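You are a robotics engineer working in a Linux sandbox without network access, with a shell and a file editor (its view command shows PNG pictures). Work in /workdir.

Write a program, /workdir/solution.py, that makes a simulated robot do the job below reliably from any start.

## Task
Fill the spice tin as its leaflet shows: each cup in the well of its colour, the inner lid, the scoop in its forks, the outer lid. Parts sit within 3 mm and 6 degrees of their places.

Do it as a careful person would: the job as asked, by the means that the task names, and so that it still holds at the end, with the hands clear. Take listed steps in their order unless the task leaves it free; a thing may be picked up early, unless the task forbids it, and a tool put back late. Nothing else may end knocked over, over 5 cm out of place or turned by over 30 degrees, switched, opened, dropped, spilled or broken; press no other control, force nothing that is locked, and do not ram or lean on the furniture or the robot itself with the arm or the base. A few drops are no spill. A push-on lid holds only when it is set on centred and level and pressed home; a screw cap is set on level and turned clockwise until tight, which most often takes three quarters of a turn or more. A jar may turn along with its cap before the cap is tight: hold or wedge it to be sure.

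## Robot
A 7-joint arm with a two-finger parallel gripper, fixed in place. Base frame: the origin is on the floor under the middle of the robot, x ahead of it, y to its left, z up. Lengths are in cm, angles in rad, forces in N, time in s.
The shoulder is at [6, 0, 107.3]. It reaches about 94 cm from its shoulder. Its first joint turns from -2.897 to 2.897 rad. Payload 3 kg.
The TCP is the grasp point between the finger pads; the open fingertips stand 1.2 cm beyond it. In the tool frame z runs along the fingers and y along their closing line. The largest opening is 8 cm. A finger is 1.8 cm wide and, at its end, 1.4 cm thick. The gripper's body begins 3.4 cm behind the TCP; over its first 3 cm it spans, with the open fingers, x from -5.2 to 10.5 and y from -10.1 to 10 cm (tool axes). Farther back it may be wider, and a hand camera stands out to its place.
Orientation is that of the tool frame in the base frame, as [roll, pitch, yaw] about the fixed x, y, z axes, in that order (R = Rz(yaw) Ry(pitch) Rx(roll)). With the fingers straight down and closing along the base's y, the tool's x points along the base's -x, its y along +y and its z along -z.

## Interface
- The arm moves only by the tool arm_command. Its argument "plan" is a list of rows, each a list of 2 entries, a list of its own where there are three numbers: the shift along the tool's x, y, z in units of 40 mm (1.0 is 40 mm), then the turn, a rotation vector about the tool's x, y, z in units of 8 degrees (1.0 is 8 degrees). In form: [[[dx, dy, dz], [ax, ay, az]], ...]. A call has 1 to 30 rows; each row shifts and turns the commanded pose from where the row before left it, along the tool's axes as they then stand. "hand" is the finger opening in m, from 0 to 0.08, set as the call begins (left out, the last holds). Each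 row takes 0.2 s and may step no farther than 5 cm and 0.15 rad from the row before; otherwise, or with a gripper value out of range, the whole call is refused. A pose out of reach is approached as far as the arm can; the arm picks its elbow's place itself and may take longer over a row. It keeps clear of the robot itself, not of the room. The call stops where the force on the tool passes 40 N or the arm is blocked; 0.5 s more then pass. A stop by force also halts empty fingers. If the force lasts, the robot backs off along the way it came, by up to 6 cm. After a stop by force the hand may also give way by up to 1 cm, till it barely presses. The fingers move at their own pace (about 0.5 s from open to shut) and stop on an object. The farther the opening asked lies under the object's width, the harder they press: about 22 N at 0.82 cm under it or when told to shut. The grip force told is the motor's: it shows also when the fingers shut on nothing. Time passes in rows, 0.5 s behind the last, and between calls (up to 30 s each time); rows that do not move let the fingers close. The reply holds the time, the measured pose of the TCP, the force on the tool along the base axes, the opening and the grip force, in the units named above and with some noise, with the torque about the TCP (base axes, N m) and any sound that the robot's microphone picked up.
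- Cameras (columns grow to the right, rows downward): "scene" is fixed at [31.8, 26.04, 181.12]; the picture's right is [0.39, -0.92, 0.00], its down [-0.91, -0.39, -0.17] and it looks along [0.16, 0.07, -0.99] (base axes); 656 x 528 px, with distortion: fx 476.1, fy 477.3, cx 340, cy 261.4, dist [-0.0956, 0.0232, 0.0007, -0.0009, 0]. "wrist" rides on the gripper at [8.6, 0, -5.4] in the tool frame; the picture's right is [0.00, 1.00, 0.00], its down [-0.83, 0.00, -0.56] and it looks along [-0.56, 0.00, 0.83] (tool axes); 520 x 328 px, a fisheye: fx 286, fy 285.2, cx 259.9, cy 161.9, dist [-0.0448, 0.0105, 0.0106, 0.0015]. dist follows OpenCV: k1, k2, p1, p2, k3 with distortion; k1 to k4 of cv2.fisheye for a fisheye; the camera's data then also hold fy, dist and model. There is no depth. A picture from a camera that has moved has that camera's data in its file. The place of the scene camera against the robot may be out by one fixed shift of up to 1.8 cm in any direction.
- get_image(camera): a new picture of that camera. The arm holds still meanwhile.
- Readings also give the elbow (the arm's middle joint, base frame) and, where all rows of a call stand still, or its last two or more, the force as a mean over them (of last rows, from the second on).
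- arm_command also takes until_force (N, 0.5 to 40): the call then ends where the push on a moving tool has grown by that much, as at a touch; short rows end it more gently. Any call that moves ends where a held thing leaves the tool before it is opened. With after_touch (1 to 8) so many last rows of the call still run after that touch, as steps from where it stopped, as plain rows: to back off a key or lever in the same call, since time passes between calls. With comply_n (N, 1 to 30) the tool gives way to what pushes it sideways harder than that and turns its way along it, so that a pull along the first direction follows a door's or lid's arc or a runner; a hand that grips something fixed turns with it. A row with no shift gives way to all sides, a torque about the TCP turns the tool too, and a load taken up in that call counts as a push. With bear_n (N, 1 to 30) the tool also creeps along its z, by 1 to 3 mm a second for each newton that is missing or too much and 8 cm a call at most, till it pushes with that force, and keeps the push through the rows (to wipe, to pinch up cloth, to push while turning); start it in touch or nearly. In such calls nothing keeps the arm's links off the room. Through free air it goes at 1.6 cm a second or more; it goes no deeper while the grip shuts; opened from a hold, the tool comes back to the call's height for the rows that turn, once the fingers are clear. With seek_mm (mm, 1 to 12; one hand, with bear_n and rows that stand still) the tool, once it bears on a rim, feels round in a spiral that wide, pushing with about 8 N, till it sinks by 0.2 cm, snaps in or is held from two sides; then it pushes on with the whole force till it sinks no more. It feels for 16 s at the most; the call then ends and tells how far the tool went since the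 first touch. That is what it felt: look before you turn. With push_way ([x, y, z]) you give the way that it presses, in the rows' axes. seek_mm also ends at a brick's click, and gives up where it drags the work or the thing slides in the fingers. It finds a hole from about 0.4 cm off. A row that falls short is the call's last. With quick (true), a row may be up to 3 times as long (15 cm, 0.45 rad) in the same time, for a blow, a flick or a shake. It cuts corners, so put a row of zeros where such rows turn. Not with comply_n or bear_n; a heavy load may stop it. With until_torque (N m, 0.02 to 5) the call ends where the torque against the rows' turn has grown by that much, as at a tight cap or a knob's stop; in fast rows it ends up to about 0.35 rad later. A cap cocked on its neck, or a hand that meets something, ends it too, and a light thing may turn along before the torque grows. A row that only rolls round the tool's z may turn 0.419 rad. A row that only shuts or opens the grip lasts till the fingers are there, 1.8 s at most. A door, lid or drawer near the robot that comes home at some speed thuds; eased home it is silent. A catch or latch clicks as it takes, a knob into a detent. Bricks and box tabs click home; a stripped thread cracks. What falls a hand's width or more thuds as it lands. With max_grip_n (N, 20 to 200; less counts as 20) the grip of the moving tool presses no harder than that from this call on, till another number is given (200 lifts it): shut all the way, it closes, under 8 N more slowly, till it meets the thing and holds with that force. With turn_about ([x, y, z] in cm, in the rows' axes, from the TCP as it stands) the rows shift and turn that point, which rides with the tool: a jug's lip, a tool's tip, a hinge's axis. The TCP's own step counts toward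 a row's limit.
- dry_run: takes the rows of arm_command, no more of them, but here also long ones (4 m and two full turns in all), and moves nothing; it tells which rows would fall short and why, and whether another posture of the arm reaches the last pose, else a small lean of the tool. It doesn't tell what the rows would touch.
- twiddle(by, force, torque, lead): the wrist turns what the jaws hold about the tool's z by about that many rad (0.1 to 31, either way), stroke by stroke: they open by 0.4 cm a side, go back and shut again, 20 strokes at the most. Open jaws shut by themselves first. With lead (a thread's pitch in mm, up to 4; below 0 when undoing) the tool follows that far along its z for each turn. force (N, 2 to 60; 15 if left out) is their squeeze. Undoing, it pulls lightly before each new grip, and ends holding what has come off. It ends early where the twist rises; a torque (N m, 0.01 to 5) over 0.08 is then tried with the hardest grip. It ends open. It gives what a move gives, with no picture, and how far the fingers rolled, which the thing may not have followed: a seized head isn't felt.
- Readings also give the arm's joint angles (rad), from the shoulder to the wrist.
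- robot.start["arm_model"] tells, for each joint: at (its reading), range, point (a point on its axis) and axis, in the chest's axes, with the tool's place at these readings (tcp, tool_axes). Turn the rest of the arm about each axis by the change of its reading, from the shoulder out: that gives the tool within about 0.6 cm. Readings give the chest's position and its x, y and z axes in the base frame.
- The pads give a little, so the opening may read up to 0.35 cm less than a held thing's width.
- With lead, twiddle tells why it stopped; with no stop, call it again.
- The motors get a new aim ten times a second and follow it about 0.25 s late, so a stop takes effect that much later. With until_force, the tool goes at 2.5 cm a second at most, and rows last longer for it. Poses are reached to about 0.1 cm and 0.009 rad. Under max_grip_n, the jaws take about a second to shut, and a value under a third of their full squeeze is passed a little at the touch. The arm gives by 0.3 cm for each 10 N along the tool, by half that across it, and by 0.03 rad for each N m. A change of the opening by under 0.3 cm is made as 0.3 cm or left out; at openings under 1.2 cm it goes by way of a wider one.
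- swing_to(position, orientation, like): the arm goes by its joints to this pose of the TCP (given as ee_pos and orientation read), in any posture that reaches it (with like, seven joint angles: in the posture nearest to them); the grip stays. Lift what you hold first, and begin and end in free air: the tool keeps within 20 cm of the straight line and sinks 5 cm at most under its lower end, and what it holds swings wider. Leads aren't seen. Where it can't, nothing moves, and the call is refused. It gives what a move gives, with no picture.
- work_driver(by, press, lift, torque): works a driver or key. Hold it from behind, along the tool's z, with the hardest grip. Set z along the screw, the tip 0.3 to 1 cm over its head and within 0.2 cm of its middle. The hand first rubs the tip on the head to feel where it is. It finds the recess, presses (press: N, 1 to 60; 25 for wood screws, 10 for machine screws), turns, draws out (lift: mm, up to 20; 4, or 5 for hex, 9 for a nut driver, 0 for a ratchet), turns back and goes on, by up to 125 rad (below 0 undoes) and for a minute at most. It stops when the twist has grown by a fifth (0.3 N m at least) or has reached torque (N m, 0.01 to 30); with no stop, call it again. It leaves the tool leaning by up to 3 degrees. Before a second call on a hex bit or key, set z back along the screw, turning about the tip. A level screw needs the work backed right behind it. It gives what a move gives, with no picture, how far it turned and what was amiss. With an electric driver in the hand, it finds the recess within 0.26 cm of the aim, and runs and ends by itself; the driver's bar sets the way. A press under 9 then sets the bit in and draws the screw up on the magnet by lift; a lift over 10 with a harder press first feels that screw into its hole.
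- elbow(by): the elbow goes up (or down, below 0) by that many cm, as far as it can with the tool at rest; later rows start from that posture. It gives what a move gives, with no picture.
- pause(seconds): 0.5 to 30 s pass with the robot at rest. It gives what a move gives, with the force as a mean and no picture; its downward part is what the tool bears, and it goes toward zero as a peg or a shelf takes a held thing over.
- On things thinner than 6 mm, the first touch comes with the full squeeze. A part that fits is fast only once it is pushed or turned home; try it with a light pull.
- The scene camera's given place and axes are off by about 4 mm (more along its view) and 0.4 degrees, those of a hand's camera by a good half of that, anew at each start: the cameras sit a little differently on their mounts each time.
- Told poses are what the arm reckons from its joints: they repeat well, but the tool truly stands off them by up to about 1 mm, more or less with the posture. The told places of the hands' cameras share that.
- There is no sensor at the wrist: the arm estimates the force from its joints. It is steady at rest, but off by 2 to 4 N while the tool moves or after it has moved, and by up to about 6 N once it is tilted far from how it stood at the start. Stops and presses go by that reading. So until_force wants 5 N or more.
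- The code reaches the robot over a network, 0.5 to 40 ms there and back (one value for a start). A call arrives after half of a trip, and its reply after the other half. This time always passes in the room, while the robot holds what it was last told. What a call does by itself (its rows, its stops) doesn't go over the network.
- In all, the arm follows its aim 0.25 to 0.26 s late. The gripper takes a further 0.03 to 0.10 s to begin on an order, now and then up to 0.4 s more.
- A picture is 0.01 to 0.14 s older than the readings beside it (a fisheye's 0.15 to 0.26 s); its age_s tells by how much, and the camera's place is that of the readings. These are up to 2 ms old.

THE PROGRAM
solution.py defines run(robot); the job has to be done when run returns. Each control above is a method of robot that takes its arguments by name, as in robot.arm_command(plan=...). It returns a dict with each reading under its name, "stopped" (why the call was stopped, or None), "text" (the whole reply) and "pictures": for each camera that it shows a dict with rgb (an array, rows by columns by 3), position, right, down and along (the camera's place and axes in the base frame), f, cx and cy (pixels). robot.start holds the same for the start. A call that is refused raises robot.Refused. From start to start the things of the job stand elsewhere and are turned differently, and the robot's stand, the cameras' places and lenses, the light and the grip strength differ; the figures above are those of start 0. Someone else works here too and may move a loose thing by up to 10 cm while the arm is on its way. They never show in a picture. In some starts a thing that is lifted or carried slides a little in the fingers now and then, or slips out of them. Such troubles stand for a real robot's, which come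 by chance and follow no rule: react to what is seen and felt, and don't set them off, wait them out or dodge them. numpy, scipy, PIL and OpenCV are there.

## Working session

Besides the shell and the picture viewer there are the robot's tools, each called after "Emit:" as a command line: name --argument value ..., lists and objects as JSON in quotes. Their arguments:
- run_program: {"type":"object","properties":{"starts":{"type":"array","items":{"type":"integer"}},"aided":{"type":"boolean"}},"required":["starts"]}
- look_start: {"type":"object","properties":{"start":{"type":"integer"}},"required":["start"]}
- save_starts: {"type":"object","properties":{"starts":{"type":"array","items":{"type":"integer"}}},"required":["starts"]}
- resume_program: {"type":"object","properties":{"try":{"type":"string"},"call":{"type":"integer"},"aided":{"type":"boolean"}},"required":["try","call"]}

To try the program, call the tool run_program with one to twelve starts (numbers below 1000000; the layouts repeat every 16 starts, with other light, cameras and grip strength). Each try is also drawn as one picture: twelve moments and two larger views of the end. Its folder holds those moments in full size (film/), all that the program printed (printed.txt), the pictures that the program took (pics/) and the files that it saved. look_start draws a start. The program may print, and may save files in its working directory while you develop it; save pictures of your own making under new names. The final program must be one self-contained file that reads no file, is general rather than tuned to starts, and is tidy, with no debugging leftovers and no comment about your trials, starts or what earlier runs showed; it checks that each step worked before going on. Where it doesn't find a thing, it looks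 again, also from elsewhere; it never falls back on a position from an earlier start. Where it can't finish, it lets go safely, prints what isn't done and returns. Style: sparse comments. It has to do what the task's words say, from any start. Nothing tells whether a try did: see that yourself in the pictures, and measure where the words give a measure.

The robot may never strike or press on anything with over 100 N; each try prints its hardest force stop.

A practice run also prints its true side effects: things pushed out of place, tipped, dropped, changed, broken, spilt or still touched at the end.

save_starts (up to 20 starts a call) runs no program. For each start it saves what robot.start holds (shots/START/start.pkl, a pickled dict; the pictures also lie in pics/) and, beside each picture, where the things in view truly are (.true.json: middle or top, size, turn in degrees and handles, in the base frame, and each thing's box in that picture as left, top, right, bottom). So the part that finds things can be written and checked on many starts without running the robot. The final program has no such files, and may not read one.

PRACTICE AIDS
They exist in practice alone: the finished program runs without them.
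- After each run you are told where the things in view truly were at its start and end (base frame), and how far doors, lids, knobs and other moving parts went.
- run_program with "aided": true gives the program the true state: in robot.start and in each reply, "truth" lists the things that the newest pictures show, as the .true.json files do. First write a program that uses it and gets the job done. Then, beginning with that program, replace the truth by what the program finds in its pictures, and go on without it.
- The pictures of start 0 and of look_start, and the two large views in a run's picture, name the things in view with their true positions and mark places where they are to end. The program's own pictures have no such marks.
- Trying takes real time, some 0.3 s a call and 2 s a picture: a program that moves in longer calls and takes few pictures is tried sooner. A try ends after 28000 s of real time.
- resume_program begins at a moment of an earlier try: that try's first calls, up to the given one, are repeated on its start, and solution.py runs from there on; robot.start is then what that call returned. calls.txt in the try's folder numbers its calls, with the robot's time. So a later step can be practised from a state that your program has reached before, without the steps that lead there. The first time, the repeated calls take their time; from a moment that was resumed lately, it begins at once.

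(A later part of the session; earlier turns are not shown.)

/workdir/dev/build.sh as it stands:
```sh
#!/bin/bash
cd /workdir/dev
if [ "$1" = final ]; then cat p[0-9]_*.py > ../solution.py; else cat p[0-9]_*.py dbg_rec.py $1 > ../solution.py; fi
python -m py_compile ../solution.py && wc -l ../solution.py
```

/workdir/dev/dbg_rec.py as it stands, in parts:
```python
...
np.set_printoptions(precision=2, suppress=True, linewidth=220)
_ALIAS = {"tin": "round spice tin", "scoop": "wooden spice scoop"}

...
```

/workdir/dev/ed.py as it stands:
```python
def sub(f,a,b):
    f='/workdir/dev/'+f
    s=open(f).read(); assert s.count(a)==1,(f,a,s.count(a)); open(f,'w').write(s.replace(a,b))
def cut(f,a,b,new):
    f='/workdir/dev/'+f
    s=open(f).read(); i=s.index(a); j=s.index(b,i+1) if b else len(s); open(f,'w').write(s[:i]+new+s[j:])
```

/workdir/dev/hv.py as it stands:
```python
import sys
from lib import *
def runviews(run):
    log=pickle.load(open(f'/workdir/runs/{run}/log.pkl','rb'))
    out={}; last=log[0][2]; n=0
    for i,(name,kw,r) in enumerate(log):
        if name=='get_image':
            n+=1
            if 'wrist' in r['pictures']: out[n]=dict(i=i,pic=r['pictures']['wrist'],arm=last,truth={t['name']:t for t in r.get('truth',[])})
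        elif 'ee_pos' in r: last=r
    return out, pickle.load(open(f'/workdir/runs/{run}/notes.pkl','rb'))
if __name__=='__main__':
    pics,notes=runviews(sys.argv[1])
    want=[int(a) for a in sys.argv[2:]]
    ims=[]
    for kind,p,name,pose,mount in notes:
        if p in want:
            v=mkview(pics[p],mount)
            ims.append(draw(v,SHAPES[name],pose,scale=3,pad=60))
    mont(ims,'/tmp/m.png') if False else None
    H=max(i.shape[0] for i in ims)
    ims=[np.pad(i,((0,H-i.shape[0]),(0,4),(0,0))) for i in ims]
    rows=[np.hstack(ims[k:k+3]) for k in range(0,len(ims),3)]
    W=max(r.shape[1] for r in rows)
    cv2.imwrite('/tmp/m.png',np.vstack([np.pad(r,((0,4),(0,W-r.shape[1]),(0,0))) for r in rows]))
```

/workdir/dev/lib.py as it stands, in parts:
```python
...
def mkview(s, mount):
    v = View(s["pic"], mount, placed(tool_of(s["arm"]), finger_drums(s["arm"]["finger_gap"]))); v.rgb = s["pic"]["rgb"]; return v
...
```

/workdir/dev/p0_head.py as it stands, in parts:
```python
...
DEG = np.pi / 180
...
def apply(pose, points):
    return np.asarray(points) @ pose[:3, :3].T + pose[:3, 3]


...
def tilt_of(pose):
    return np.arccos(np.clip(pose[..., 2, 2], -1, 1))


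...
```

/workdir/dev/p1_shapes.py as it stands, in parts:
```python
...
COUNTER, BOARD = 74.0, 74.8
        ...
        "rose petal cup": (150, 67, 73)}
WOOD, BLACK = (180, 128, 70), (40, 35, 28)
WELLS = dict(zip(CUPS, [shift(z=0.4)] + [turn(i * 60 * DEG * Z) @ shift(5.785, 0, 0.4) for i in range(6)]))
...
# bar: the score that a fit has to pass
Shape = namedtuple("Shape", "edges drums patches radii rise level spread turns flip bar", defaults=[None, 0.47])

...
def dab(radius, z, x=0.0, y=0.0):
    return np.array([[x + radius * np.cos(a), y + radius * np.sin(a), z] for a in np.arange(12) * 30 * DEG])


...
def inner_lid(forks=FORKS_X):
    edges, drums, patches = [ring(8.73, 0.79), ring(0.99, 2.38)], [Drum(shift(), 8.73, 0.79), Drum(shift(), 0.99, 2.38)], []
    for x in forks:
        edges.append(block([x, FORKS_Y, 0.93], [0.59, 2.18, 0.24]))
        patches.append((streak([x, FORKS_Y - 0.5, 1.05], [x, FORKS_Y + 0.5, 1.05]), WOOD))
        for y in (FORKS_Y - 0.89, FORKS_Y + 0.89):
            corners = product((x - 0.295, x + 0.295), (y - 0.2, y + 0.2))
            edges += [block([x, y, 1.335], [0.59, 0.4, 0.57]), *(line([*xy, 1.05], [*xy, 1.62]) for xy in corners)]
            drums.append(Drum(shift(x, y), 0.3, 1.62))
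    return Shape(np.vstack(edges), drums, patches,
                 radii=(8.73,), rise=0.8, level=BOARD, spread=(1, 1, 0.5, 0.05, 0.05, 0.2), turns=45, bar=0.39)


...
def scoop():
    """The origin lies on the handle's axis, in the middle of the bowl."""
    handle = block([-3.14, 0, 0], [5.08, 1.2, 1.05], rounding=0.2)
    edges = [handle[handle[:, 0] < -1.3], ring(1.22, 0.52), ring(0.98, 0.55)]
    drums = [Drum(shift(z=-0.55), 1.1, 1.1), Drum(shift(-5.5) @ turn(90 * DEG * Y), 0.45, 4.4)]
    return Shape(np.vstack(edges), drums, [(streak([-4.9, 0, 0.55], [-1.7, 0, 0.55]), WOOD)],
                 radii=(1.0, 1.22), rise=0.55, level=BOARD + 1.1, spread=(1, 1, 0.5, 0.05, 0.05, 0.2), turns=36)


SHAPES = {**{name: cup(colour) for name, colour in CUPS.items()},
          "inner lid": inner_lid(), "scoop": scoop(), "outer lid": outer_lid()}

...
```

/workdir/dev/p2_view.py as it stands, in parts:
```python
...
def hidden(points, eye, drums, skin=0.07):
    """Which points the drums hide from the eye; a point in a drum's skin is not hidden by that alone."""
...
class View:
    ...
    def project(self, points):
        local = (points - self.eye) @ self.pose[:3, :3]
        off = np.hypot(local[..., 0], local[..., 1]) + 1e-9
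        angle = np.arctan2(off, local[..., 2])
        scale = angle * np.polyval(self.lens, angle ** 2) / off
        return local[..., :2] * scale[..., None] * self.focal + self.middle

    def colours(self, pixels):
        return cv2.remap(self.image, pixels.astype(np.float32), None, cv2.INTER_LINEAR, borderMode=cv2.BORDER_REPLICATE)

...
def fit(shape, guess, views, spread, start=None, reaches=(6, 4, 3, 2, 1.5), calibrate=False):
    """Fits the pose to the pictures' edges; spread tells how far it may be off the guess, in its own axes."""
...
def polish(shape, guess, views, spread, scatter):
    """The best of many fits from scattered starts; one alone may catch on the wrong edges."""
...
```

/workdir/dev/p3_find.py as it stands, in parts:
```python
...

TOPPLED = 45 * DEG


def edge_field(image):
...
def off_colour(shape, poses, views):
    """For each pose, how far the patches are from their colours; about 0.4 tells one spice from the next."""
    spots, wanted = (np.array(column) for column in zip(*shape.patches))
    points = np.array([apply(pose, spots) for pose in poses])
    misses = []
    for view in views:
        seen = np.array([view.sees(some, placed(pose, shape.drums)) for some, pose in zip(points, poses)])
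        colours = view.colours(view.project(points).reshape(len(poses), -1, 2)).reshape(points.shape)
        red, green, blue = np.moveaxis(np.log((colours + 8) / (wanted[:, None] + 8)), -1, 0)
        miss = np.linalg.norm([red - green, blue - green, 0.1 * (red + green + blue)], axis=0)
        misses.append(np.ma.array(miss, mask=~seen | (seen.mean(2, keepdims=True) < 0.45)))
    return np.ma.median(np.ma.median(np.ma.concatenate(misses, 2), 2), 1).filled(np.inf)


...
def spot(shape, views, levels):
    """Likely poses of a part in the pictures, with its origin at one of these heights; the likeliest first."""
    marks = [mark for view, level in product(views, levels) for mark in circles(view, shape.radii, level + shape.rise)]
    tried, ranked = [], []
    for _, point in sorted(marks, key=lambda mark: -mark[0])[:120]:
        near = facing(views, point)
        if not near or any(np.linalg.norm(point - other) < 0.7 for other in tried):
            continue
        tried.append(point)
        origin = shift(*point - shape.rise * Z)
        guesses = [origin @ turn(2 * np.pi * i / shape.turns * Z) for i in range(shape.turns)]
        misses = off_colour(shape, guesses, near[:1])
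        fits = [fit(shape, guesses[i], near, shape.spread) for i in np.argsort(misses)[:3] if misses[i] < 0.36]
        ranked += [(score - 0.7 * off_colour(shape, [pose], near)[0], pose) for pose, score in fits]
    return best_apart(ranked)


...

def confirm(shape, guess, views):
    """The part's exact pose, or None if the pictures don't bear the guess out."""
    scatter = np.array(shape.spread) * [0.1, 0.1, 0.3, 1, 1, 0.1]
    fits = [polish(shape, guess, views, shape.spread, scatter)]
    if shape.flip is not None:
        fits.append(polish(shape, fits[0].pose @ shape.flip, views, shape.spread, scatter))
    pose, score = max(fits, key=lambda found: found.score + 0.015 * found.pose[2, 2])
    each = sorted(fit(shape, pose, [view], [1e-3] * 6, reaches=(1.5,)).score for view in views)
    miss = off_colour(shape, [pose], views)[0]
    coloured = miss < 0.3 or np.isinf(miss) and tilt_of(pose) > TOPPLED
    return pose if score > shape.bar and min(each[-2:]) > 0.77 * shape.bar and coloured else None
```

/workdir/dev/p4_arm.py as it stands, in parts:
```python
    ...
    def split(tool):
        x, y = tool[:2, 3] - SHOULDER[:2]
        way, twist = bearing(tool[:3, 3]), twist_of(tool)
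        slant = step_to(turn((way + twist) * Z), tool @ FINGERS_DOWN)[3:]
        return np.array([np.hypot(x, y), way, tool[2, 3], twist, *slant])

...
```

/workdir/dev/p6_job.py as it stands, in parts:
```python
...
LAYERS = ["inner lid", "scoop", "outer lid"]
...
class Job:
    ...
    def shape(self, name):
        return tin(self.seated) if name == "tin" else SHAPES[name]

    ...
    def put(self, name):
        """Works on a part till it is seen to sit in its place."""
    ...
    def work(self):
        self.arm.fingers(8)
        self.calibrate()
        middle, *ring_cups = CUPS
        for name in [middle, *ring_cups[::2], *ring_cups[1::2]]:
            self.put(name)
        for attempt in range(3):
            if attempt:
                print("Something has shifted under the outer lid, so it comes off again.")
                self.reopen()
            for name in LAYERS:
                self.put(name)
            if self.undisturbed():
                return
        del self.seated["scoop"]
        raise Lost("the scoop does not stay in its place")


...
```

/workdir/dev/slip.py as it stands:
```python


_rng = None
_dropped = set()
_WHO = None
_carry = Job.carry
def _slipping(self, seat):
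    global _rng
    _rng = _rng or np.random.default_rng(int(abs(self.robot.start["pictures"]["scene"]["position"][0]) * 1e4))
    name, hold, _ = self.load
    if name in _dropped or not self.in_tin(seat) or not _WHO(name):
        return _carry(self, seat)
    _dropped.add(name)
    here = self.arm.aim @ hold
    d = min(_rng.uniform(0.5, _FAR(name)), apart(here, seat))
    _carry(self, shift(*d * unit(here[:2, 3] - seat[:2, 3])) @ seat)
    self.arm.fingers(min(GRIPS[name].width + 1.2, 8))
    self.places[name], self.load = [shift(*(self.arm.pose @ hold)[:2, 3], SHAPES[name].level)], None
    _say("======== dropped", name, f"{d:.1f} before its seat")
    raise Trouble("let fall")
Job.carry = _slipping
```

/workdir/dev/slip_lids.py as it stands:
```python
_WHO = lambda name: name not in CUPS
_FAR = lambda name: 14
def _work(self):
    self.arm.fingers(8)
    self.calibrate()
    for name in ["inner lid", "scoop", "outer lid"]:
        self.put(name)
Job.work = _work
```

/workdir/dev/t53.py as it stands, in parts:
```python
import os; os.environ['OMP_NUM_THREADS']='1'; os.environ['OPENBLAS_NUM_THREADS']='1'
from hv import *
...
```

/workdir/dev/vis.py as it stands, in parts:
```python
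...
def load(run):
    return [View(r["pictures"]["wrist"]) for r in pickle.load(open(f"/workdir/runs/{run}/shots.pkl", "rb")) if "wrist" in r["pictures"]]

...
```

```bash
cd /workdir/dev && cat > t54.py <<'EOF'
import os; os.environ['OMP_NUM_THREADS']='1'; os.environ['OPENBLAS_NUM_THREADS']='1'
from hv import *
from multiprocessing import Pool
import glob
def ev(run):
    pics,notes=runviews(run); out=[]
    for n in notes:
        if n[0]=='inspect' and n[2] in CUPS and tilt_of(n[3])<0.4:
            T=pics[n[1]]['truth'].get(n[2])
            if T is None or np.linalg.norm(apply(n[3],[0,0,-1.8])-T['centre'])>0.6: continue
            cols=[]
            for p in (n[1]-1,n[1]):
                v=mkview(pics[p],n[4]); pts=apply(n[3],dab(0.8,-0.5))
                cols.append(v.colours(v.project(pts)[None])[0])
            out.append((run,n[2],np.median(np.vstack(cols),0)))
    return out
if __name__=='__main__':
    with Pool(2) as p: rows=sum(p.map(ev,sorted(f.split('/')[-2] for f in glob.glob('/workdir/runs/02[2349]*/log.pkl')+glob.glob('/workdir/runs/00[67]*/log.pkl') if os.path.exists(f.replace('log.pkl','notes.pkl')))),[])
    pickle.dump(rows,open('/tmp/cols.pkl','wb')); print(len(rows))
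EOF
timeout 500 python t54.py; python - <<'EOF'
import pickle,numpy as np
rows=pickle.load(open('/tmp/cols.pkl','rb'))
CUPS = {"turmeric cup": (172, 110, 20), "chilli cup": (160, 52, 36), "cardamom cup": (92, 95, 41),
        "salt cup": (220, 205, 170), "cumin cup": (87, 54, 30), "mustard seed cup": (58, 49, 40),
        "rose petal cup": (150, 67, 73)}
def miss(c,w,k):
    r,g,b=np.log((c+8)/(np.array(w)+8)); return np.linalg.norm([r-g,b-g,k*(r+g+b)])
for k in (0.1,0.13,0.16):
    print('k',k)
    for n in CUPS:
        cs=[c for _,m,c in rows if m==n]; own=np.array([miss(c,CUPS[n],k) for c in cs])
        oth={m[:5]:min(miss(c,CUPS[m],k) for c in cs) for m in CUPS if m!=n}; b=min(oth,key=oth.get)
        mar=min(min(miss(c,CUPS[m],k) for m in CUPS if m!=n)-miss(c,CUPS[n],k) for c in cs)
        print(f"  {n[:8]:8s} n{len(cs)} own max {own.max():.2f} med {np.median(own):.2f}; taken for {b} {oth[b]:.2f}; margin {mar:.2f}", np.exp(np.mean(np.log(np.array(cs)+8),0)).round()-8)
EOF
```

```text
334
k 0.1
  turmeric n59 own max 0.14 med 0.06; taken for carda 0.71; margin 0.58 [175. 110.  21.]
  chilli c n50 own max 0.13 med 0.07; taken for rose  0.41; margin 0.32 [155.  48.  33.]
  cardamom n42 own max 0.13 med 0.06; taken for cumin 0.50; margin 0.41 [86. 90. 39.]
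  salt cup n51 own max 0.15 med 0.06; taken for musta 0.28; margin 0.13 [211. 189. 155.]
  cumin cu n45 own max 0.12 med 0.05; taken for musta 0.32; margin 0.20 [86. 54. 30.]
  mustard  n43 own max 0.13 med 0.06; taken for salt  0.35; margin 0.22 [51. 43. 34.]
  rose pet n44 own max 0.13 med 0.06; taken for chill 0.43; margin 0.31 [146.  63.  70.]
k 0.13
  turmeric n59 own max 0.15 med 0.06; taken for carda 0.71; margin 0.58 [175. 110.  21.]
  chilli c n50 own max 0.15 med 0.08; taken for rose  0.41; margin 0.32 [155.  48.  33.]
  cardamom n42 own max 0.13 med 0.06; taken for cumin 0.50; margin 0.38 [86. 90. 39.]
  salt cup n51 own max 0.18 med 0.07; taken for musta 0.35; margin 0.18 [211. 189. 155.]
  cumin cu n45 own max 0.13 med 0.06; taken for musta 0.32; margin 0.20 [86. 54. 30.]
  mustard  n43 own max 0.14 med 0.07; taken for cumin 0.36; margin 0.22 [51. 43. 34.]
  rose pet n44 own max 0.16 med 0.07; taken for chill 0.43; margin 0.30 [146.  63.  70.]
k 0.16
  turmeric n59 own max 0.16 med 0.07; taken for carda 0.71; margin 0.57 [175. 110.  21.]
  chilli c n50 own max 0.18 med 0.08; taken for rose  0.42; margin 0.31 [155.  48.  33.]
  cardamom n42 own max 0.16 med 0.07; taken for cumin 0.50; margin 0.35 [86. 90. 39.]
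  salt cup n51 own max 0.21 med 0.07; taken for musta 0.43; margin 0.23 [211. 189. 155.]
  cumin cu n45 own max 0.13 med 0.06; taken for musta 0.32; margin 0.20 [86. 54. 30.]
  mustard  n43 own max 0.16 med 0.09; taken for cumin 0.36; margin 0.21 [51. 43. 34.]
  rose pet n44 own max 0.18 med 0.07; taken for chill 0.43; margin 0.27 [146.  63.  70.]
```

```bash
cd /workdir/dev && cp -r . /tmp/dev_before 2>/dev/null; mkdir -p bak/ctx5 && cp p[0-9]_*.py bak/ctx5/ && python - <<'EOF'
from ed import *
sub('p3_find.py','0.1 * (red + green + blue)','0.125 * (red + green + blue)')
sub('p3_find.py','if misses[i] < 0.36]','if misses[i] < 0.38]')
cut('p3_find.py','def confirm(',None,'''def confirm(shape, guess, views):
    """The part's exact pose, or None if the pictures don't bear the guess out."""
    scatter = np.array(shape.spread) * [0.1, 0.1, 0.3, 1, 1, 0.1]
    fits = [polish(shape, guess, views, shape.spread, scatter)]
    if shape.flip is not None:
        fits.append(polish(shape, fits[0].pose @ shape.flip, views, shape.spread, scatter))
    misses = off_colour(shape, [found.pose for found in fits], views)
    best = np.argmax([found.score + 0.04 * found.pose[2, 2] for found in fits] + 0.1 * (misses < SAME_COLOUR))
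    (pose, score), miss = fits[best], misses[best]
    shaded = tilt_of(pose) > TOPPLED and (miss < 1.3 * SAME_COLOUR or np.isinf(miss))
    each = sorted(fit(shape, pose, [view], [1e-3] * 6, reaches=(1.5,)).score for view in views)
    clear = score > shape.bar and min(each[-2:]) > 0.77 * shape.bar
    sunken = apply(pose, shape.edges[:, :3])[:, 2].min() < COUNTER - 0.6
    return pose if clear and (miss < SAME_COLOUR or shaded) and not sunken else None
''')
sub('p3_find.py','TOPPLED = 45 * DEG\n','TOPPLED = 45 * DEG\nSAME_COLOUR = 0.28\n')
sub('p3_find.py','''colours; about 0.4 tells one spice from the next."""''','''colours; infinite if they are hidden."""''')
sub('p1_shapes.py','defaults=[None, 0.47]','defaults=[None, 0.45]')
EOF
cat > t55.py <<'EOF'
import os; os.environ['OMP_NUM_THREADS']='1'; os.environ['OPENBLAS_NUM_THREADS']='1'
from hv import *
from multiprocessing import Pool
import glob
def ev(run):
    pics,notes=runviews(run); out=[]
    for n in notes:
        if n[0]=='inspect' and n[2]!='tin':
            T=pics[n[1]]['truth'].get('wooden spice scoop' if n[2]=='scoop' else n[2])
            if T is None or np.linalg.norm(n[3][:2,3]-T['centre'][:2])>2.6: continue
            fallen=T['tilt']>45
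            if n[2] in CUPS and not fallen and n[2]!='salt cup': continue
            views=[mkview(pics[p],n[4]) for p in range(n[1]-1-fallen,n[1]+1)]
            sh=SHAPES[n[2]]; g=n[3]
            if n[2] in CUPS and not fallen and tilt_of(g)>2: g=g@sh.flip
            pose=confirm(sh,g,views) if n[2] in CUPS else g
            out.append((run,n[1],n[2],T['tilt'],None if pose is None else round(tilt_of(pose)/DEG),off_colour(sh,[g if pose is None else pose],views)[0]))
    return out
if __name__=='__main__':
    with Pool(2) as p: rows=sum(p.map(ev,sorted(f.split('/')[-2] for f in glob.glob('/workdir/runs/0[12][0-9]*/log.pkl') if os.path.exists(f.replace('log.pkl','notes.pkl')))),[])
    for n in ('salt cup','inner lid','scoop','outer lid'):
        m=np.array([r[5] for r in rows if r[2]==n and r[3]<45]); print(n,len(m),np.sort(m)[-5:].round(2),np.median(m).round(2))
    for r in rows:
        if r[4] is None or abs(r[4]-r[3])>8 or r[3]>45: print(r)
EOF
timeout 570 python t55.py
```

```text
salt cup 63 [0.13 0.13 0.15 0.16 0.18] 0.07
inner lid 93 [0.21 0.21 0.22 0.23 0.25] 0.13
scoop 151 [0.14 0.14 0.14 0.15 0.16] 0.09
outer lid 75 [0.23 0.23 0.24 0.25 0.26] 0.14
('019_start0', 18, 'turmeric cup', 91, None, np.float64(1.1826355600329677))
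('019_start0', 24, 'turmeric cup', 91, 91, np.float64(0.14861657029570402))
('019_start0', 48, 'chilli cup', 90, None, np.float64(0.8738724698214694))
('019_start0', 60, 'chilli cup', 90, None, np.float64(0.9050335029513064))
('019_start0', 69, 'chilli cup', 90, None, np.float64(0.8960384127196301))
('019_start0', 78, 'chilli cup', 90, None, np.float64(0.8901388215959998))
('019_start0', 87, 'chilli cup', 90, None, np.float64(0.9010404652329194))
('019_start0', 96, 'chilli cup', 90, None, np.float64(0.8971914457478603))
('019_start0', 105, 'chilli cup', 90, None, np.float64(0.8995380280314695))
('019_start0', 114, 'chilli cup', 90, None, np.float64(0.8981447345892031))
('019_start0', 123, 'chilli cup', 90, None, np.float64(0.9073764254863294))
('019_start0', 132, 'chilli cup', 90, None, np.float64(0.8969614347372465))
('019_start0', 141, 'chilli cup', 90, None, np.float64(0.8956911157473648))
('019_start5', 18, 'turmeric cup', 91, None, np.float64(1.2453493121912027))
('019_start5', 24, 'turmeric cup', 91, 91, np.float64(0.17604748328410513))
('019_start5', 30, 'turmeric cup', 90, 90, np.float64(0.3226942153703457))
('019_start5', 36, 'turmeric cup', 90, 90, np.float64(0.16494521755867247))
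('019_start5', 42, 'turmeric cup', 90, 90, np.float64(0.216163015206958))
('019_start5', 48, 'turmeric cup', 90, 90, np.float64(0.1715227480063199))
('019_start5', 54, 'turmeric cup', 90, 90, np.float64(0.2526330984108919))
('019_start5', 60, 'turmeric cup', 90, 90, np.float64(0.16630247708597912))
('019_start5', 66, 'turmeric cup', 90, 90, np.float64(0.2531903975663245))
('019_start5', 72, 'turmeric cup', 90, 90, np.float64(0.15759183474927635))
('019_start5', 78, 'turmeric cup', 90, 90, np.float64(0.32911665715950333))
('019_start5', 84, 'turmeric cup', 90, 90, np.float64(0.1745789872230908))
('019_start5', 90, 'turmeric cup', 90, 90, np.float64(0.24297050823679373))
('019_start5', 96, 'turmeric cup', 90, 90, np.float64(0.16738083342075274))
('019_start5', 102, 'turmeric cup', 90, 90, np.float64(0.20741021641461574))
('019_start5', 108, 'turmeric cup', 90, 90, np.float64(0.1830828512107343))
('019_start5', 114, 'turmeric cup', 90, 91, np.float64(0.23208521969534224))
('019_start5', 120, 'turmeric cup', 90, 90, np.float64(0.18460644165039947))
('019_start5', 126, 'turmeric cup', 91, 91, np.float64(0.2298942803733555))
('019_start5', 132, 'turmeric cup', 91, 91, np.float64(0.18123565579911122))
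('020_start0', 18, 'turmeric cup', 90, None, np.float64(1.2620558767361114))
('020_start0', 24, 'turmeric cup', 90, 90, np.float64(0.13679732861992608))
('020_start5', 18, 'turmeric cup', 90, None, np.float64(1.2355561333577216))
('020_start5', 24, 'turmeric cup', 90, 90, np.float64(0.14676897478761552))
('020_start5', 43, 'chilli cup', 91, None, np.float64(0.8982701150875931))
('020_start5', 49, 'chilli cup', 91, 92, np.float64(0.2458039209708872))
('020_start5', 55, 'chilli cup', 166, None, np.float64(0.9737465769589801))
('020_start5', 61, 'chilli cup', 166, 166, np.float64(inf))
('020_start5', 66, 'chilli cup', 168, 165, np.float64(inf))
('020_start5', 72, 'chilli cup', 168, 167, np.float64(inf))
('020_start5', 78, 'chilli cup', 90, 90, np.float64(inf))
('020_start5', 84, 'chilli cup', 90, None, np.float64(inf))
('020_start5', 94, 'chilli cup', 90, 89, np.float64(inf))
('020_start5', 103, 'chilli cup', 90, 90, np.float64(inf))
('020_start5', 113, 'chilli cup', 90, None, np.float64(inf))
('020_start5', 119, 'chilli cup', 90, None, np.float64(inf))
('021_start12', 18, 'turmeric cup', 90, None, np.float64(1.2700040790856715))
('021_start12', 27, 'turmeric cup', 90, None, np.float64(1.3562083808103733))
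('021_start12', 37, 'turmeric cup', 90, None, np.float64(1.2637794165694642))
('021_start12', 43, 'turmeric cup', 90, None, np.float64(inf))
('021_start12', 62, 'chilli cup', 90, None, np.float64(1.0068151829978356))
('021_start12', 68, 'chilli cup', 90, 91, np.float64(0.11700840568560639))
('021_start12', 74, 'chilli cup', 180, 179, np.float64(inf))
('021_start12', 80, 'chilli cup', 180, 179, np.float64(inf))
('021_start12', 86, 'chilli cup', 90, None, np.float64(inf))
('021_start12', 89, 'chilli cup', 90, None, np.float64(inf))
('021_start12', 99, 'chilli cup', 90, None, np.float64(inf))
('021_start12', 105, 'chilli cup', 90, 90, np.float64(inf))
('021_start12', 130, 'salt cup', 90, None, np.float64(inf))
('021_start12', 136, 'salt cup', 90, 90, np.float64(0.1453677003910036))
('021_start12', 157, 'mustard seed cup', 90, None, np.float64(inf))
('021_start12', 163, 'mustard seed cup', 90, None, np.float64(0.5595919581794486))
('021_start12', 179, 'mustard seed cup', 90, None, np.float64(inf))
('021_start12', 185, 'mustard seed cup', 90, None, np.float64(0.5400655560071622))
('021_start12', 207, 'mustard seed cup', 90, None, np.float64(0.5435101880857058))
('021_start14', 24, 'turmeric cup', 180, 179, np.float64(inf))
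('021_start21', 29, 'chilli cup', 91, None, np.float64(0.9477973643189889))
('021_start21', 35, 'chilli cup', 91, 91, np.float64(0.22641398882612288))
('021_start21', 41, 'chilli cup', 165, None, np.float64(0.9714921691769052))
('021_start21', 47, 'chilli cup', 165, 164, np.float64(inf))
```

```bash
cd /workdir/dev && cat > t56.py <<'EOF'
import os; os.environ['OMP_NUM_THREADS']='1'; os.environ['OPENBLAS_NUM_THREADS']='1'
from hv import *
from multiprocessing import Pool
import glob
def ev(run):
    pics,notes=runviews(run); out=[]
    for n in notes:
        if n[0]=='inspect' and n[2] in LAYERS:
            T=pics[n[1]]['truth'].get('wooden spice scoop' if n[2]=='scoop' else n[2])
            if T is None or np.linalg.norm(n[3][:2,3]-T['centre'][:2])>2.6: continue
            cols=[]
            for p in (n[1]-1,n[1]):
                v=mkview(pics[p],n[4])
                for pts,_ in SHAPES[n[2]].patches:
                    pts=apply(n[3],pts); cols.append(v.colours(v.project(pts)[None])[0])
            out.append((run,n[2],np.median(np.vstack(cols),0)))
    return out
if __name__=='__main__':
    with Pool(2) as p: rows=sum(p.map(ev,sorted(f.split('/')[-2] for f in glob.glob('/workdir/runs/02[2349]*/log.pkl'))),[])
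    for n in LAYERS:
        cs=np.array([c for _,m,c in rows if m==n]); print(n,len(cs),np.exp(np.log(cs+8).mean(0)).round()-8,cs.min(0).round(),cs.max(0).round())
EOF
timeout 570 python t56.py
```

```text
inner lid 55 [141.  95.  50.] [110.  70.  36.] [173. 125.  68.]
scoop 85 [172. 122.  66.] [139.  93.  48.] [224. 169. 100.]
outer lid 47 [34. 26. 20.] [21. 16. 11.] [48. 41. 34.]
```

```bash
cd /workdir/dev && python - <<'EOF'
from ed import *
sub('p1_shapes.py','WOOD, BLACK = (180, 128, 70), (40, 35, 28)','LIGHT_WOOD, DARK_WOOD, BLACK = (174, 123, 66), (148, 101, 54), (34, 27, 21)')
sub('p1_shapes.py','FORKS_Y + 0.5, 1.05]), WOOD))','FORKS_Y + 0.5, 1.05]), DARK_WOOD))')
sub('p1_shapes.py','[-1.7, 0, 0.55]), WOOD)]','[-1.7, 0, 0.55]), LIGHT_WOOD)]')
sub('p1_shapes.py','"salt cup": (220, 205, 170)','"salt cup": (214, 195, 161)')
sub('p1_shapes.py','"mustard seed cup": (58, 49, 40)','"mustard seed cup": (53, 45, 36)')
EOF
sed -i "s/if r\[4\] is None or abs(r\[4\]-r\[3\])>8 or r\[3\]>45: print(r)/if r[3]<45 and (r[4] is None or abs(r[4]-r[3])>8): print(r)/; s/if n\[2\] in CUPS and not fallen and n\[2\]!='salt cup': continue/if fallen or n[2] in CUPS and n[2]!='salt cup': continue/" t55.py; timeout 570 python t55.py; cat t12.py | head -40
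```

```text
salt cup 63 [0.11 0.11 0.13 0.13 0.16] 0.06
inner lid 93 [0.14 0.14 0.15 0.16 0.25] 0.1
scoop 151 [0.15 0.15 0.15 0.15 0.16] 0.09
outer lid 75 [0.16 0.16 0.16 0.17 0.17] 0.1
from lib import *
import time
M = pickle.load(open("/tmp/mounts.pkl", "rb"))
from multiprocessing import Pool
def one(r):
    st, sh = load(r); out = []
    P = {}
    for n, k in KINDS.items():
        S = [s for s in sh if s["tag"] == n][-2:]
        t = S[-1]["truth"][n]; V = [mkview(s, M[r]) for s in S]
        c = spot(k, V, [k.level]); p = confirm(k, c[0], V) if c else None
        if not c: out.append(f"{n} NOT SPOTTED")
        if p is None: out.append(f"{n} NOT CONFIRMED"); continue
        if abs(tilt_of(p) / DEG - t["tilt"]) > 3 or (k.turns > 1 and abs(wrap(yaw_of(p) - t["yaw"] * DEG)) > 2 * DEG): out.append(f"{n} tilt {tilt_of(p) / DEG:.1f} {t['tilt']} yaw {wrap(yaw_of(p) - t['yaw'] * DEG) / DEG:.1f}")
        P[{"round spice tin": "tin", "wooden spice scoop": "scoop"}.get(n, n)] = p
    class R: start = {**st}; Refused = KeyError
    j = Job(R); j.places = {n: [p] for n, p in P.items()}
    middle, *rc = CUPS
    for n in [middle, *rc[::2], *rc[1::2], "inner lid", "scoop", "outer lid"]:
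        if n not in P: continue
        pose = P[n]
        if n in CUPS: pose = squared(pose)
        try:
            g = plan_grasp(n, pose, [j.target(n)], j.obstacles(n), GRIPS[n].pitch, 0)
            if g is None: raise Trouble("no grasp")
            p2, tool = g
            hold = inverse(tool) @ p2
            w = inverse(j.target(n)) @ plan_seat(n, hold, [j.target(n)], j.obstacles(n)); t2 = j.target(n) @ w @ inverse(hold)
            g = inverse(hold)
            out.append(f"{n[:5]} {g[0,3]:.1f},{g[2,3]:.1f} p{180 - tilt_of(g) / DEG:.0f} t{twist_of(tool) / DEG:.0f}>{twist_of(t2) / DEG:.0f}" + (" WRONGWAY" if GRIPS[n].wrong_way and abs(yaw_of(w)) > 0.01 else ""))
        except Trouble as e: out.append(f"{n} !!! {e}")
        j.seated[n] = inverse(j.tin_pose()) @ j.target(n); del j.places[n]
    return r[-7:] + " " + " | ".join(out)
with Pool(2) as p: print("\n".join(p.map(one, RUNS)))
```

```bash
cd /workdir/dev && python - <<'EOF'
from ed import *
sub('p6_job.py','''        for name in [middle, *ring_cups[::2], *ring_cups[1::2]]:
            self.put(name)
''','''        for name in [middle, *ring_cups[::2], *ring_cups[1::2]]:
            with suppress(Lost):
                self.put(name)
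        for name in CUPS:
            if name not in self.seated:
                self.put(name)
''')
EOF
./build.sh "slip.py slip_lids.py"
```

```text
1342 ../solution.py
```

Emit:
run_program --starts '[32,33,34,35,36,37]' --aided true

```text
start 32: the program ran to its end; ended at 455 s after 243 calls; force stops 0; side effects: none; picture: runs/030_start32/film.png
truly, at the start (base frame, cm): round spice tin middle [53.0, 28.9, 76.4], turned 51.0 degrees; turmeric cup middle [55.9, 7.4, 76.6], turned 87.0 degrees; chilli cup middle [43.2, 41.5, 76.6], turned -26.0 degrees; cardamom cup middle [71.1, -7.4, 76.6], turned -116.0 degrees; salt cup middle [24.8, 52.4, 76.6], turned -107.0 degrees; cumin cup middle [59.6, 0.2, 76.3], turned 156.0 degrees; mustard seed cup middle [27.9, 42.5, 76.6], turned -57.0 degrees; rose petal cup middle [70.9, 7.3, 76.6], turned -45.0 degrees; inner lid middle [42.9, 67.6, 75.9], turned 25.0 degrees; wooden spice scoop middle [34.3, 49.5, 75.9], turned -44.0 degrees; outer lid middle [79.8, 16.2, 77.7], turned -45.0 degrees; spice board middle [36.9, 52.6, 74.7], turned -44.0 degrees
truly, at the end (base frame, cm): round spice tin middle [53.1, 28.9, 76.4], turned 51.0 degrees; turmeric cup middle [55.9, 7.4, 76.6], turned 87.0 degrees; chilli cup middle [43.8, 40.9, 76.5], turned -26.0 degrees; cardamom cup middle [71.1, -7.4, 76.6], turned -116.0 degrees; salt cup middle [24.8, 52.4, 76.6], turned -107.0 degrees; cumin cup middle [59.6, 0.2, 76.3], turned 156.0 degrees; mustard seed cup middle [27.9, 42.5, 76.6], turned -57.0 degrees; rose petal cup middle [70.9, 7.3, 76.6], turned -45.0 degrees; inner lid middle [53.2, 28.8, 79.4], turned 50.0 degrees; wooden spice scoop middle [56.8, 25.7, 80.0], turned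 50.0 degrees; outer lid middle [55.0, 28.0, 80.9], turned -24.0 degrees; spice board middle [74.6, 11.0, 74.4], turned -45.0 degrees; spice board middle [36.9, 52.6, 74.7], turned -44.0 degrees
Another try at the inner lid: let fall.
Another try at the outer lid: let fall.
Stopped: the outer lid was not found. Not done: turmeric cup, chilli cup, cardamom cup, salt cup, cumin cup, mustard seed cup, rose petal cup, outer lid.
cpu 49.0 pics 96 calls 244

start 33: the program ran to its end; ended at 289 s after 135 calls; force stops 0; side effects: none; picture: runs/030_start33/film.png
truly, at the start (base frame, cm): round spice tin middle [59.7, 49.6, 76.4], turned -45.0 degrees; turmeric cup middle [54.4, 24.7, 76.3], turned 99.0 degrees; chilli cup middle [22.6, 50.7, 76.4], turned 37.0 degrees; cardamom cup middle [65.4, 14.2, 76.6], turned 106.0 degrees; salt cup middle [20.5, 59.7, 76.6], turned -33.0 degrees; cumin cup middle [74.8, 45.1, 76.3], turned -20.0 degrees; mustard seed cup middle [38.8, 50.0, 76.6], turned -154.0 degrees; rose petal cup middle [70.9, 21.4, 76.6], turned -45.0 degrees; inner lid middle [47.3, 65.7, 76.0], turned 138.0 degrees; wooden spice scoop middle [33.8, 59.1, 75.9], turned -46.0 degrees; outer lid middle [79.8, 30.3, 77.7], turned -45.0 degrees
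truly, at the end (base frame, cm): round spice tin middle [59.7, 49.6, 76.4], turned -45.0 degrees; turmeric cup middle [54.4, 24.7, 76.3], turned 99.0 degrees; chilli cup middle [22.6, 50.7, 76.4], turned 37.0 degrees; cardamom cup middle [65.4, 14.2, 76.6], turned 106.0 degrees; salt cup middle [20.5, 59.7, 76.6], turned -33.0 degrees; cumin cup middle [74.8, 45.1, 76.3], turned -20.0 degrees; mustard seed cup middle [38.8, 50.0, 76.6], turned -154.0 degrees; rose petal cup middle [70.9, 21.4, 76.6], turned -45.0 degrees; inner lid middle [51.7, 58.4, 78.4], turned -45.0 degrees; wooden spice scoop middle [33.8, 59.1, 75.9], turned -46.0 degrees; outer lid middle [79.8, 30.3, 77.7], turned -45.0 degrees; spice board middle [36.5, 62.1, 74.7], turned -46.0 degrees; spice tin leaflet middle [76.8, 74.0, 87.3], turned -41.0 degrees; spice board middle [74.6, 25.1, 74.4], turned -45.0 degrees
Another try at the inner lid: let fall.
Stopped: the inner lid was not found. Not done: turmeric cup, chilli cup, cardamom cup, salt cup, cumin cup, mustard seed cup, rose petal cup, inner lid, scoop, outer lid.
cpu 59.1 pics 60 calls 136

start 34: the program ran to its end; ended at 497 s after 268 calls; force stops 0; side effects: none; picture: runs/030_start34/film.png
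truly, at the start (base frame, cm): round spice tin middle [47.0, 35.3, 76.4], turned 98.0 degrees; turmeric cup middle [55.9, 18.7, 76.6], turned 128.0 degrees; chilli cup middle [20.9, 63.1, 76.6], turned 156.0 degrees; cardamom cup middle [68.0, 2.5, 76.6], turned -154.0 degrees; salt cup middle [13.9, 53.0, 76.3], turned -32.0 degrees; cumin cup middle [62.2, 12.7, 76.6], turned -45.0 degrees; mustard seed cup middle [33.1, 43.6, 76.4], turned 134.0 degrees; rose petal cup middle [67.4, 17.9, 76.6], turned -45.0 degrees; inner lid middle [35.5, 71.8, 76.0], turned 138.0 degrees; wooden spice scoop middle [28.8, 58.1, 75.9], turned -45.0 degrees; outer lid middle [76.3, 26.8, 77.7], turned -45.0 degrees; tiffin lid middle [12.9, 69.2, 75.4], turned 135.0 degrees; red tiffin tin middle [1.9, 72.9, 76.3], turned -45.0 degrees; spice board middle [31.5, 61.2, 74.7], turned -45.0 degrees; blue napkin middle [22.1, 85.0, 76.6], its own corners [[20.9, 86.1, 74.0], [29.6, 89.9, 74.5], [21.4, 92.1, 74.1], [14.3, 84.4, 74.7]], 14% lying open
truly, at the end (base frame, cm): round spice tin middle [47.0, 35.3, 76.4], turned 98.0 degrees; turmeric cup middle [55.9, 18.7, 76.6], turned 128.0 degrees; chilli cup middle [20.9, 63.1, 76.6], turned 156.0 degrees; cardamom cup middle [68.0, 2.5, 76.6], turned -154.0 degrees; salt cup middle [13.9, 53.0, 76.3], turned -32.0 degrees; cumin cup middle [62.2, 12.7, 76.6], turned -45.0 degrees; mustard seed cup middle [34.1, 42.5, 75.8], turned 136.0 degrees; rose petal cup middle [67.4, 17.9, 76.6], turned -45.0 degrees; inner lid middle [47.1, 35.3, 79.4], turned 98.0 degrees; wooden spice scoop middle [51.7, 36.0, 79.8], turned 98.0 degrees; outer lid middle [56.3, 33.0, 80.5], turned -39.0 degrees; spice board middle [71.1, 21.6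, 74.4], turned -45.0 degrees; spice board middle [31.5, 61.2, 74.7], turned -45.0 degrees
Another try at the inner lid: let fall.
Another try at the outer lid: the outer lid has moved.
Another try at the outer lid: let fall.
Stopped: the outer lid was not found. Not done: turmeric cup, chilli cup, cardamom cup, salt cup, cumin cup, mustard seed cup, rose petal cup, outer lid.
cpu 52.8 pics 101 calls 269

start 35: the program ran to its end; ended at 466 s after 237 calls; force stops 0; side effects: none; picture: runs/030_start35/film.png
truly, at the start (base frame, cm): round spice tin middle [43.6, 48.7, 76.4], turned -134.0 degrees; turmeric cup middle [54.3, 31.4, 76.6], turned -127.0 degrees; chilli cup middle [15.0, 55.8, 76.6], turned -66.0 degrees; cardamom cup middle [55.9, 39.9, 76.3], turned 12.0 degrees; salt cup middle [19.3, 48.1, 76.6], turned -147.0 degrees; cumin cup middle [56.9, 12.0, 76.6], turned -83.0 degrees; mustard seed cup middle [27.3, 54.6, 76.6], turned -168.0 degrees; rose petal cup middle [47.8, 27.6, 76.6], turned 172.0 degrees; inner lid middle [30.3, 80.3, 76.0], turned 137.0 degrees; wooden spice scoop middle [22.0, 63.2, 75.9], turned -43.0 degrees; outer lid middle [72.9, 34.2, 77.7], turned -127.0 degrees
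truly, at the end (base frame, cm): round spice tin middle [43.6, 48.7, 76.4], turned -134.0 degrees; turmeric cup middle [54.3, 31.4, 76.6], turned -127.0 degrees; chilli cup middle [15.0, 55.8, 76.6], turned -66.0 degrees; cardamom cup middle [56.1, 39.7, 76.4], turned 12.0 degrees; salt cup middle [19.3, 48.1, 76.6], turned -147.0 degrees; cumin cup middle [56.9, 12.0, 76.6], turned -83.0 degrees; mustard seed cup middle [27.3, 54.6, 76.6], turned -168.0 degrees; rose petal cup middle [47.8, 27.6, 76.6], turned 172.0 degrees; inner lid middle [43.7, 48.7, 79.4], turned -134.0 degrees; outer lid middle [47.3, 46.7, 80.5], turned -108.0 degrees; spice board middle [24.6, 66.3, 74.7], turned -43.0 degrees; spice board middle [64.0, 28.6, 74.4], turned -45.0 degrees; spice tin leaflet middle [66.5, 73.8, 87.3], turned -43.0 degrees
Another try at the inner lid: let fall.
Another try at the scoop: let fall.
Another try at the outer lid: let fall.
Stopped: the outer lid was not found. Not done: turmeric cup, chilli cup, cardamom cup, salt cup, cumin cup, mustard seed cup, rose petal cup, outer lid.
cpu 64.9 pics 83 calls 238

start 36: the program ran to its end; ended at 386 s after 179 calls; force stops 0; side effects: none; picture: runs/030_start36/film.png
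truly, at the start (base frame, cm): round spice tin middle [54.2, 42.3, 76.4], turned -44.0 degrees; turmeric cup middle [56.2, 20.7, 76.6], turned -21.0 degrees; chilli cup middle [29.5, 48.7, 76.6], turned -148.0 degrees; cardamom cup middle [65.4, 0.6, 76.4], turned -39.0 degrees; salt cup middle [18.4, 60.4, 76.6], turned -151.0 degrees; cumin cup middle [63.5, 11.4, 76.6], turned 143.0 degrees; mustard seed cup middle [38.2, 47.3, 76.3], turned -133.0 degrees; rose petal cup middle [53.6, 12.4, 76.3], turned -132.0 degrees; inner lid middle [37.6, 67.0, 76.0], turned -43.0 degrees; wooden spice scoop middle [30.0, 58.4, 75.9], turned -43.0 degrees; outer lid middle [79.2, 24.3, 77.7], turned 64.0 degrees; spice board middle [70.1, 21.6, 74.4], turned -47.0 degrees
truly, at the end (base frame, cm): round spice tin middle [54.2, 42.3, 76.4], turned -44.0 degrees; turmeric cup middle [56.2, 20.7, 76.6], turned -21.0 degrees; chilli cup middle [29.5, 48.7, 76.6], turned -148.0 degrees; cardamom cup middle [65.4, 0.6, 76.4], turned -39.0 degrees; salt cup middle [18.4, 60.4, 76.6], turned -151.0 degrees; cumin cup middle [63.5, 11.4, 76.6], turned 143.0 degrees; mustard seed cup middle [38.2, 47.3, 76.3], turned -133.0 degrees; rose petal cup middle [53.6, 12.4, 76.3], turned -132.0 degrees; inner lid middle [54.2, 42.3, 79.4], turned -43.0 degrees; wooden spice scoop middle [44.5, 49.5, 74.5], turned 111.0 degrees; outer lid middle [79.2, 24.3, 77.7], turned 64.0 degrees; spice board middle [32.5, 61.5, 74.7], turned -43.0 degrees; spice tin leaflet middle [73.0, 68.4, 87.3], turned -47.0 degrees; tiffin lid middle [12.9, 69.2, 75.4], turned 135.0 degrees; blue napkin middle [22.1, 85.0, 76.6], its own corners [[20.9, 86.1, 74.0], [29.6, 89.9, 74.5], [21.4, 92.1, 74.1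], [14.3, 84.4, 74.7]], 14% lying open; spice board middle [70.1, 21.6, 74.4], turned -47.0 degrees
Another try at the inner lid: let fall.
Another try at the scoop: let fall.
Stopped: the scoop could not be put in its place. Not done: turmeric cup, chilli cup, cardamom cup, salt cup, cumin cup, mustard seed cup, rose petal cup, scoop, outer lid.
cpu 68.5 pics 69 calls 180

start 37: the program ran to its end; ended at 380 s after 193 calls; force stops 0; side effects: none; picture: runs/030_start37/film.png
truly, at the start (base frame, cm): round spice tin middle [52.4, 43.7, 76.4], turned 37.0 degrees; turmeric cup middle [57.0, 19.8, 76.6], turned -45.0 degrees; chilli cup middle [11.8, 52.4, 76.6], turned 97.0 degrees; cardamom cup middle [72.4, 8.2, 76.6], turned -138.0 degrees; salt cup middle [34.0, 47.4, 76.6], turned 176.0 degrees; cumin cup middle [57.6, 10.7, 76.6], turned 93.0 degrees; mustard seed cup middle [18.8, 43.1, 76.6], turned 51.0 degrees; rose petal cup middle [47.9, 14.3, 76.3], turned 4.0 degrees; inner lid middle [32.4, 70.4, 76.0], turned -137.0 degrees; wooden spice scoop middle [25.3, 54.6, 75.9], turned -45.0 degrees; outer lid middle [73.5, 25.4, 77.7], turned -45.0 degrees; spice board middle [27.9, 57.6, 74.7], turned -45.0 degrees; tiffin lid middle [9.3, 65.6, 75.4], turned 135.0 degrees; red tiffin tin middle [-1.6, 69.4, 76.3], turned -45.0 degrees
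truly, at the end (base frame, cm): round spice tin middle [52.4, 43.7, 76.4], turned 37.0 degrees; turmeric cup middle [57.0, 19.8, 76.6], turned -45.0 degrees; chilli cup middle [11.8, 52.4, 76.6], turned 97.0 degrees; cardamom cup middle [72.4, 8.2, 76.6], turned -138.0 degrees; salt cup middle [34.0, 47.4, 76.6], turned 176.0 degrees; cumin cup middle [57.6, 10.7, 76.6], turned 93.0 degrees; mustard seed cup middle [18.8, 43.1, 76.6], turned 51.0 degrees; rose petal cup middle [47.9, 14.3, 76.3], turned 4.0 degrees; inner lid middle [52.5, 43.7, 79.4], turned 36.0 degrees; wooden spice scoop middle [55.2, 39.9, 80.0], turned 41.0 degrees; outer lid middle [55.4, 43.3, 80.7], turned -22.0 degrees; spice tin leaflet middle [69.6, 65.6, 87.3], turned -48.0 degrees; spice board middle [27.9, 57.6, 74.7], turned -45.0 degrees; spice board middle [68.3, 20.2, 74.4], turned -45.0 degrees
Another try at the inner lid: let fall.
Another try at the outer lid: let fall.
Stopped: the outer lid was not found. Not done: turmeric cup, chilli cup, cardamom cup, salt cup, cumin cup, mustard seed cup, rose petal cup, outer lid.
cpu 48.4 pics 69 calls 194
```

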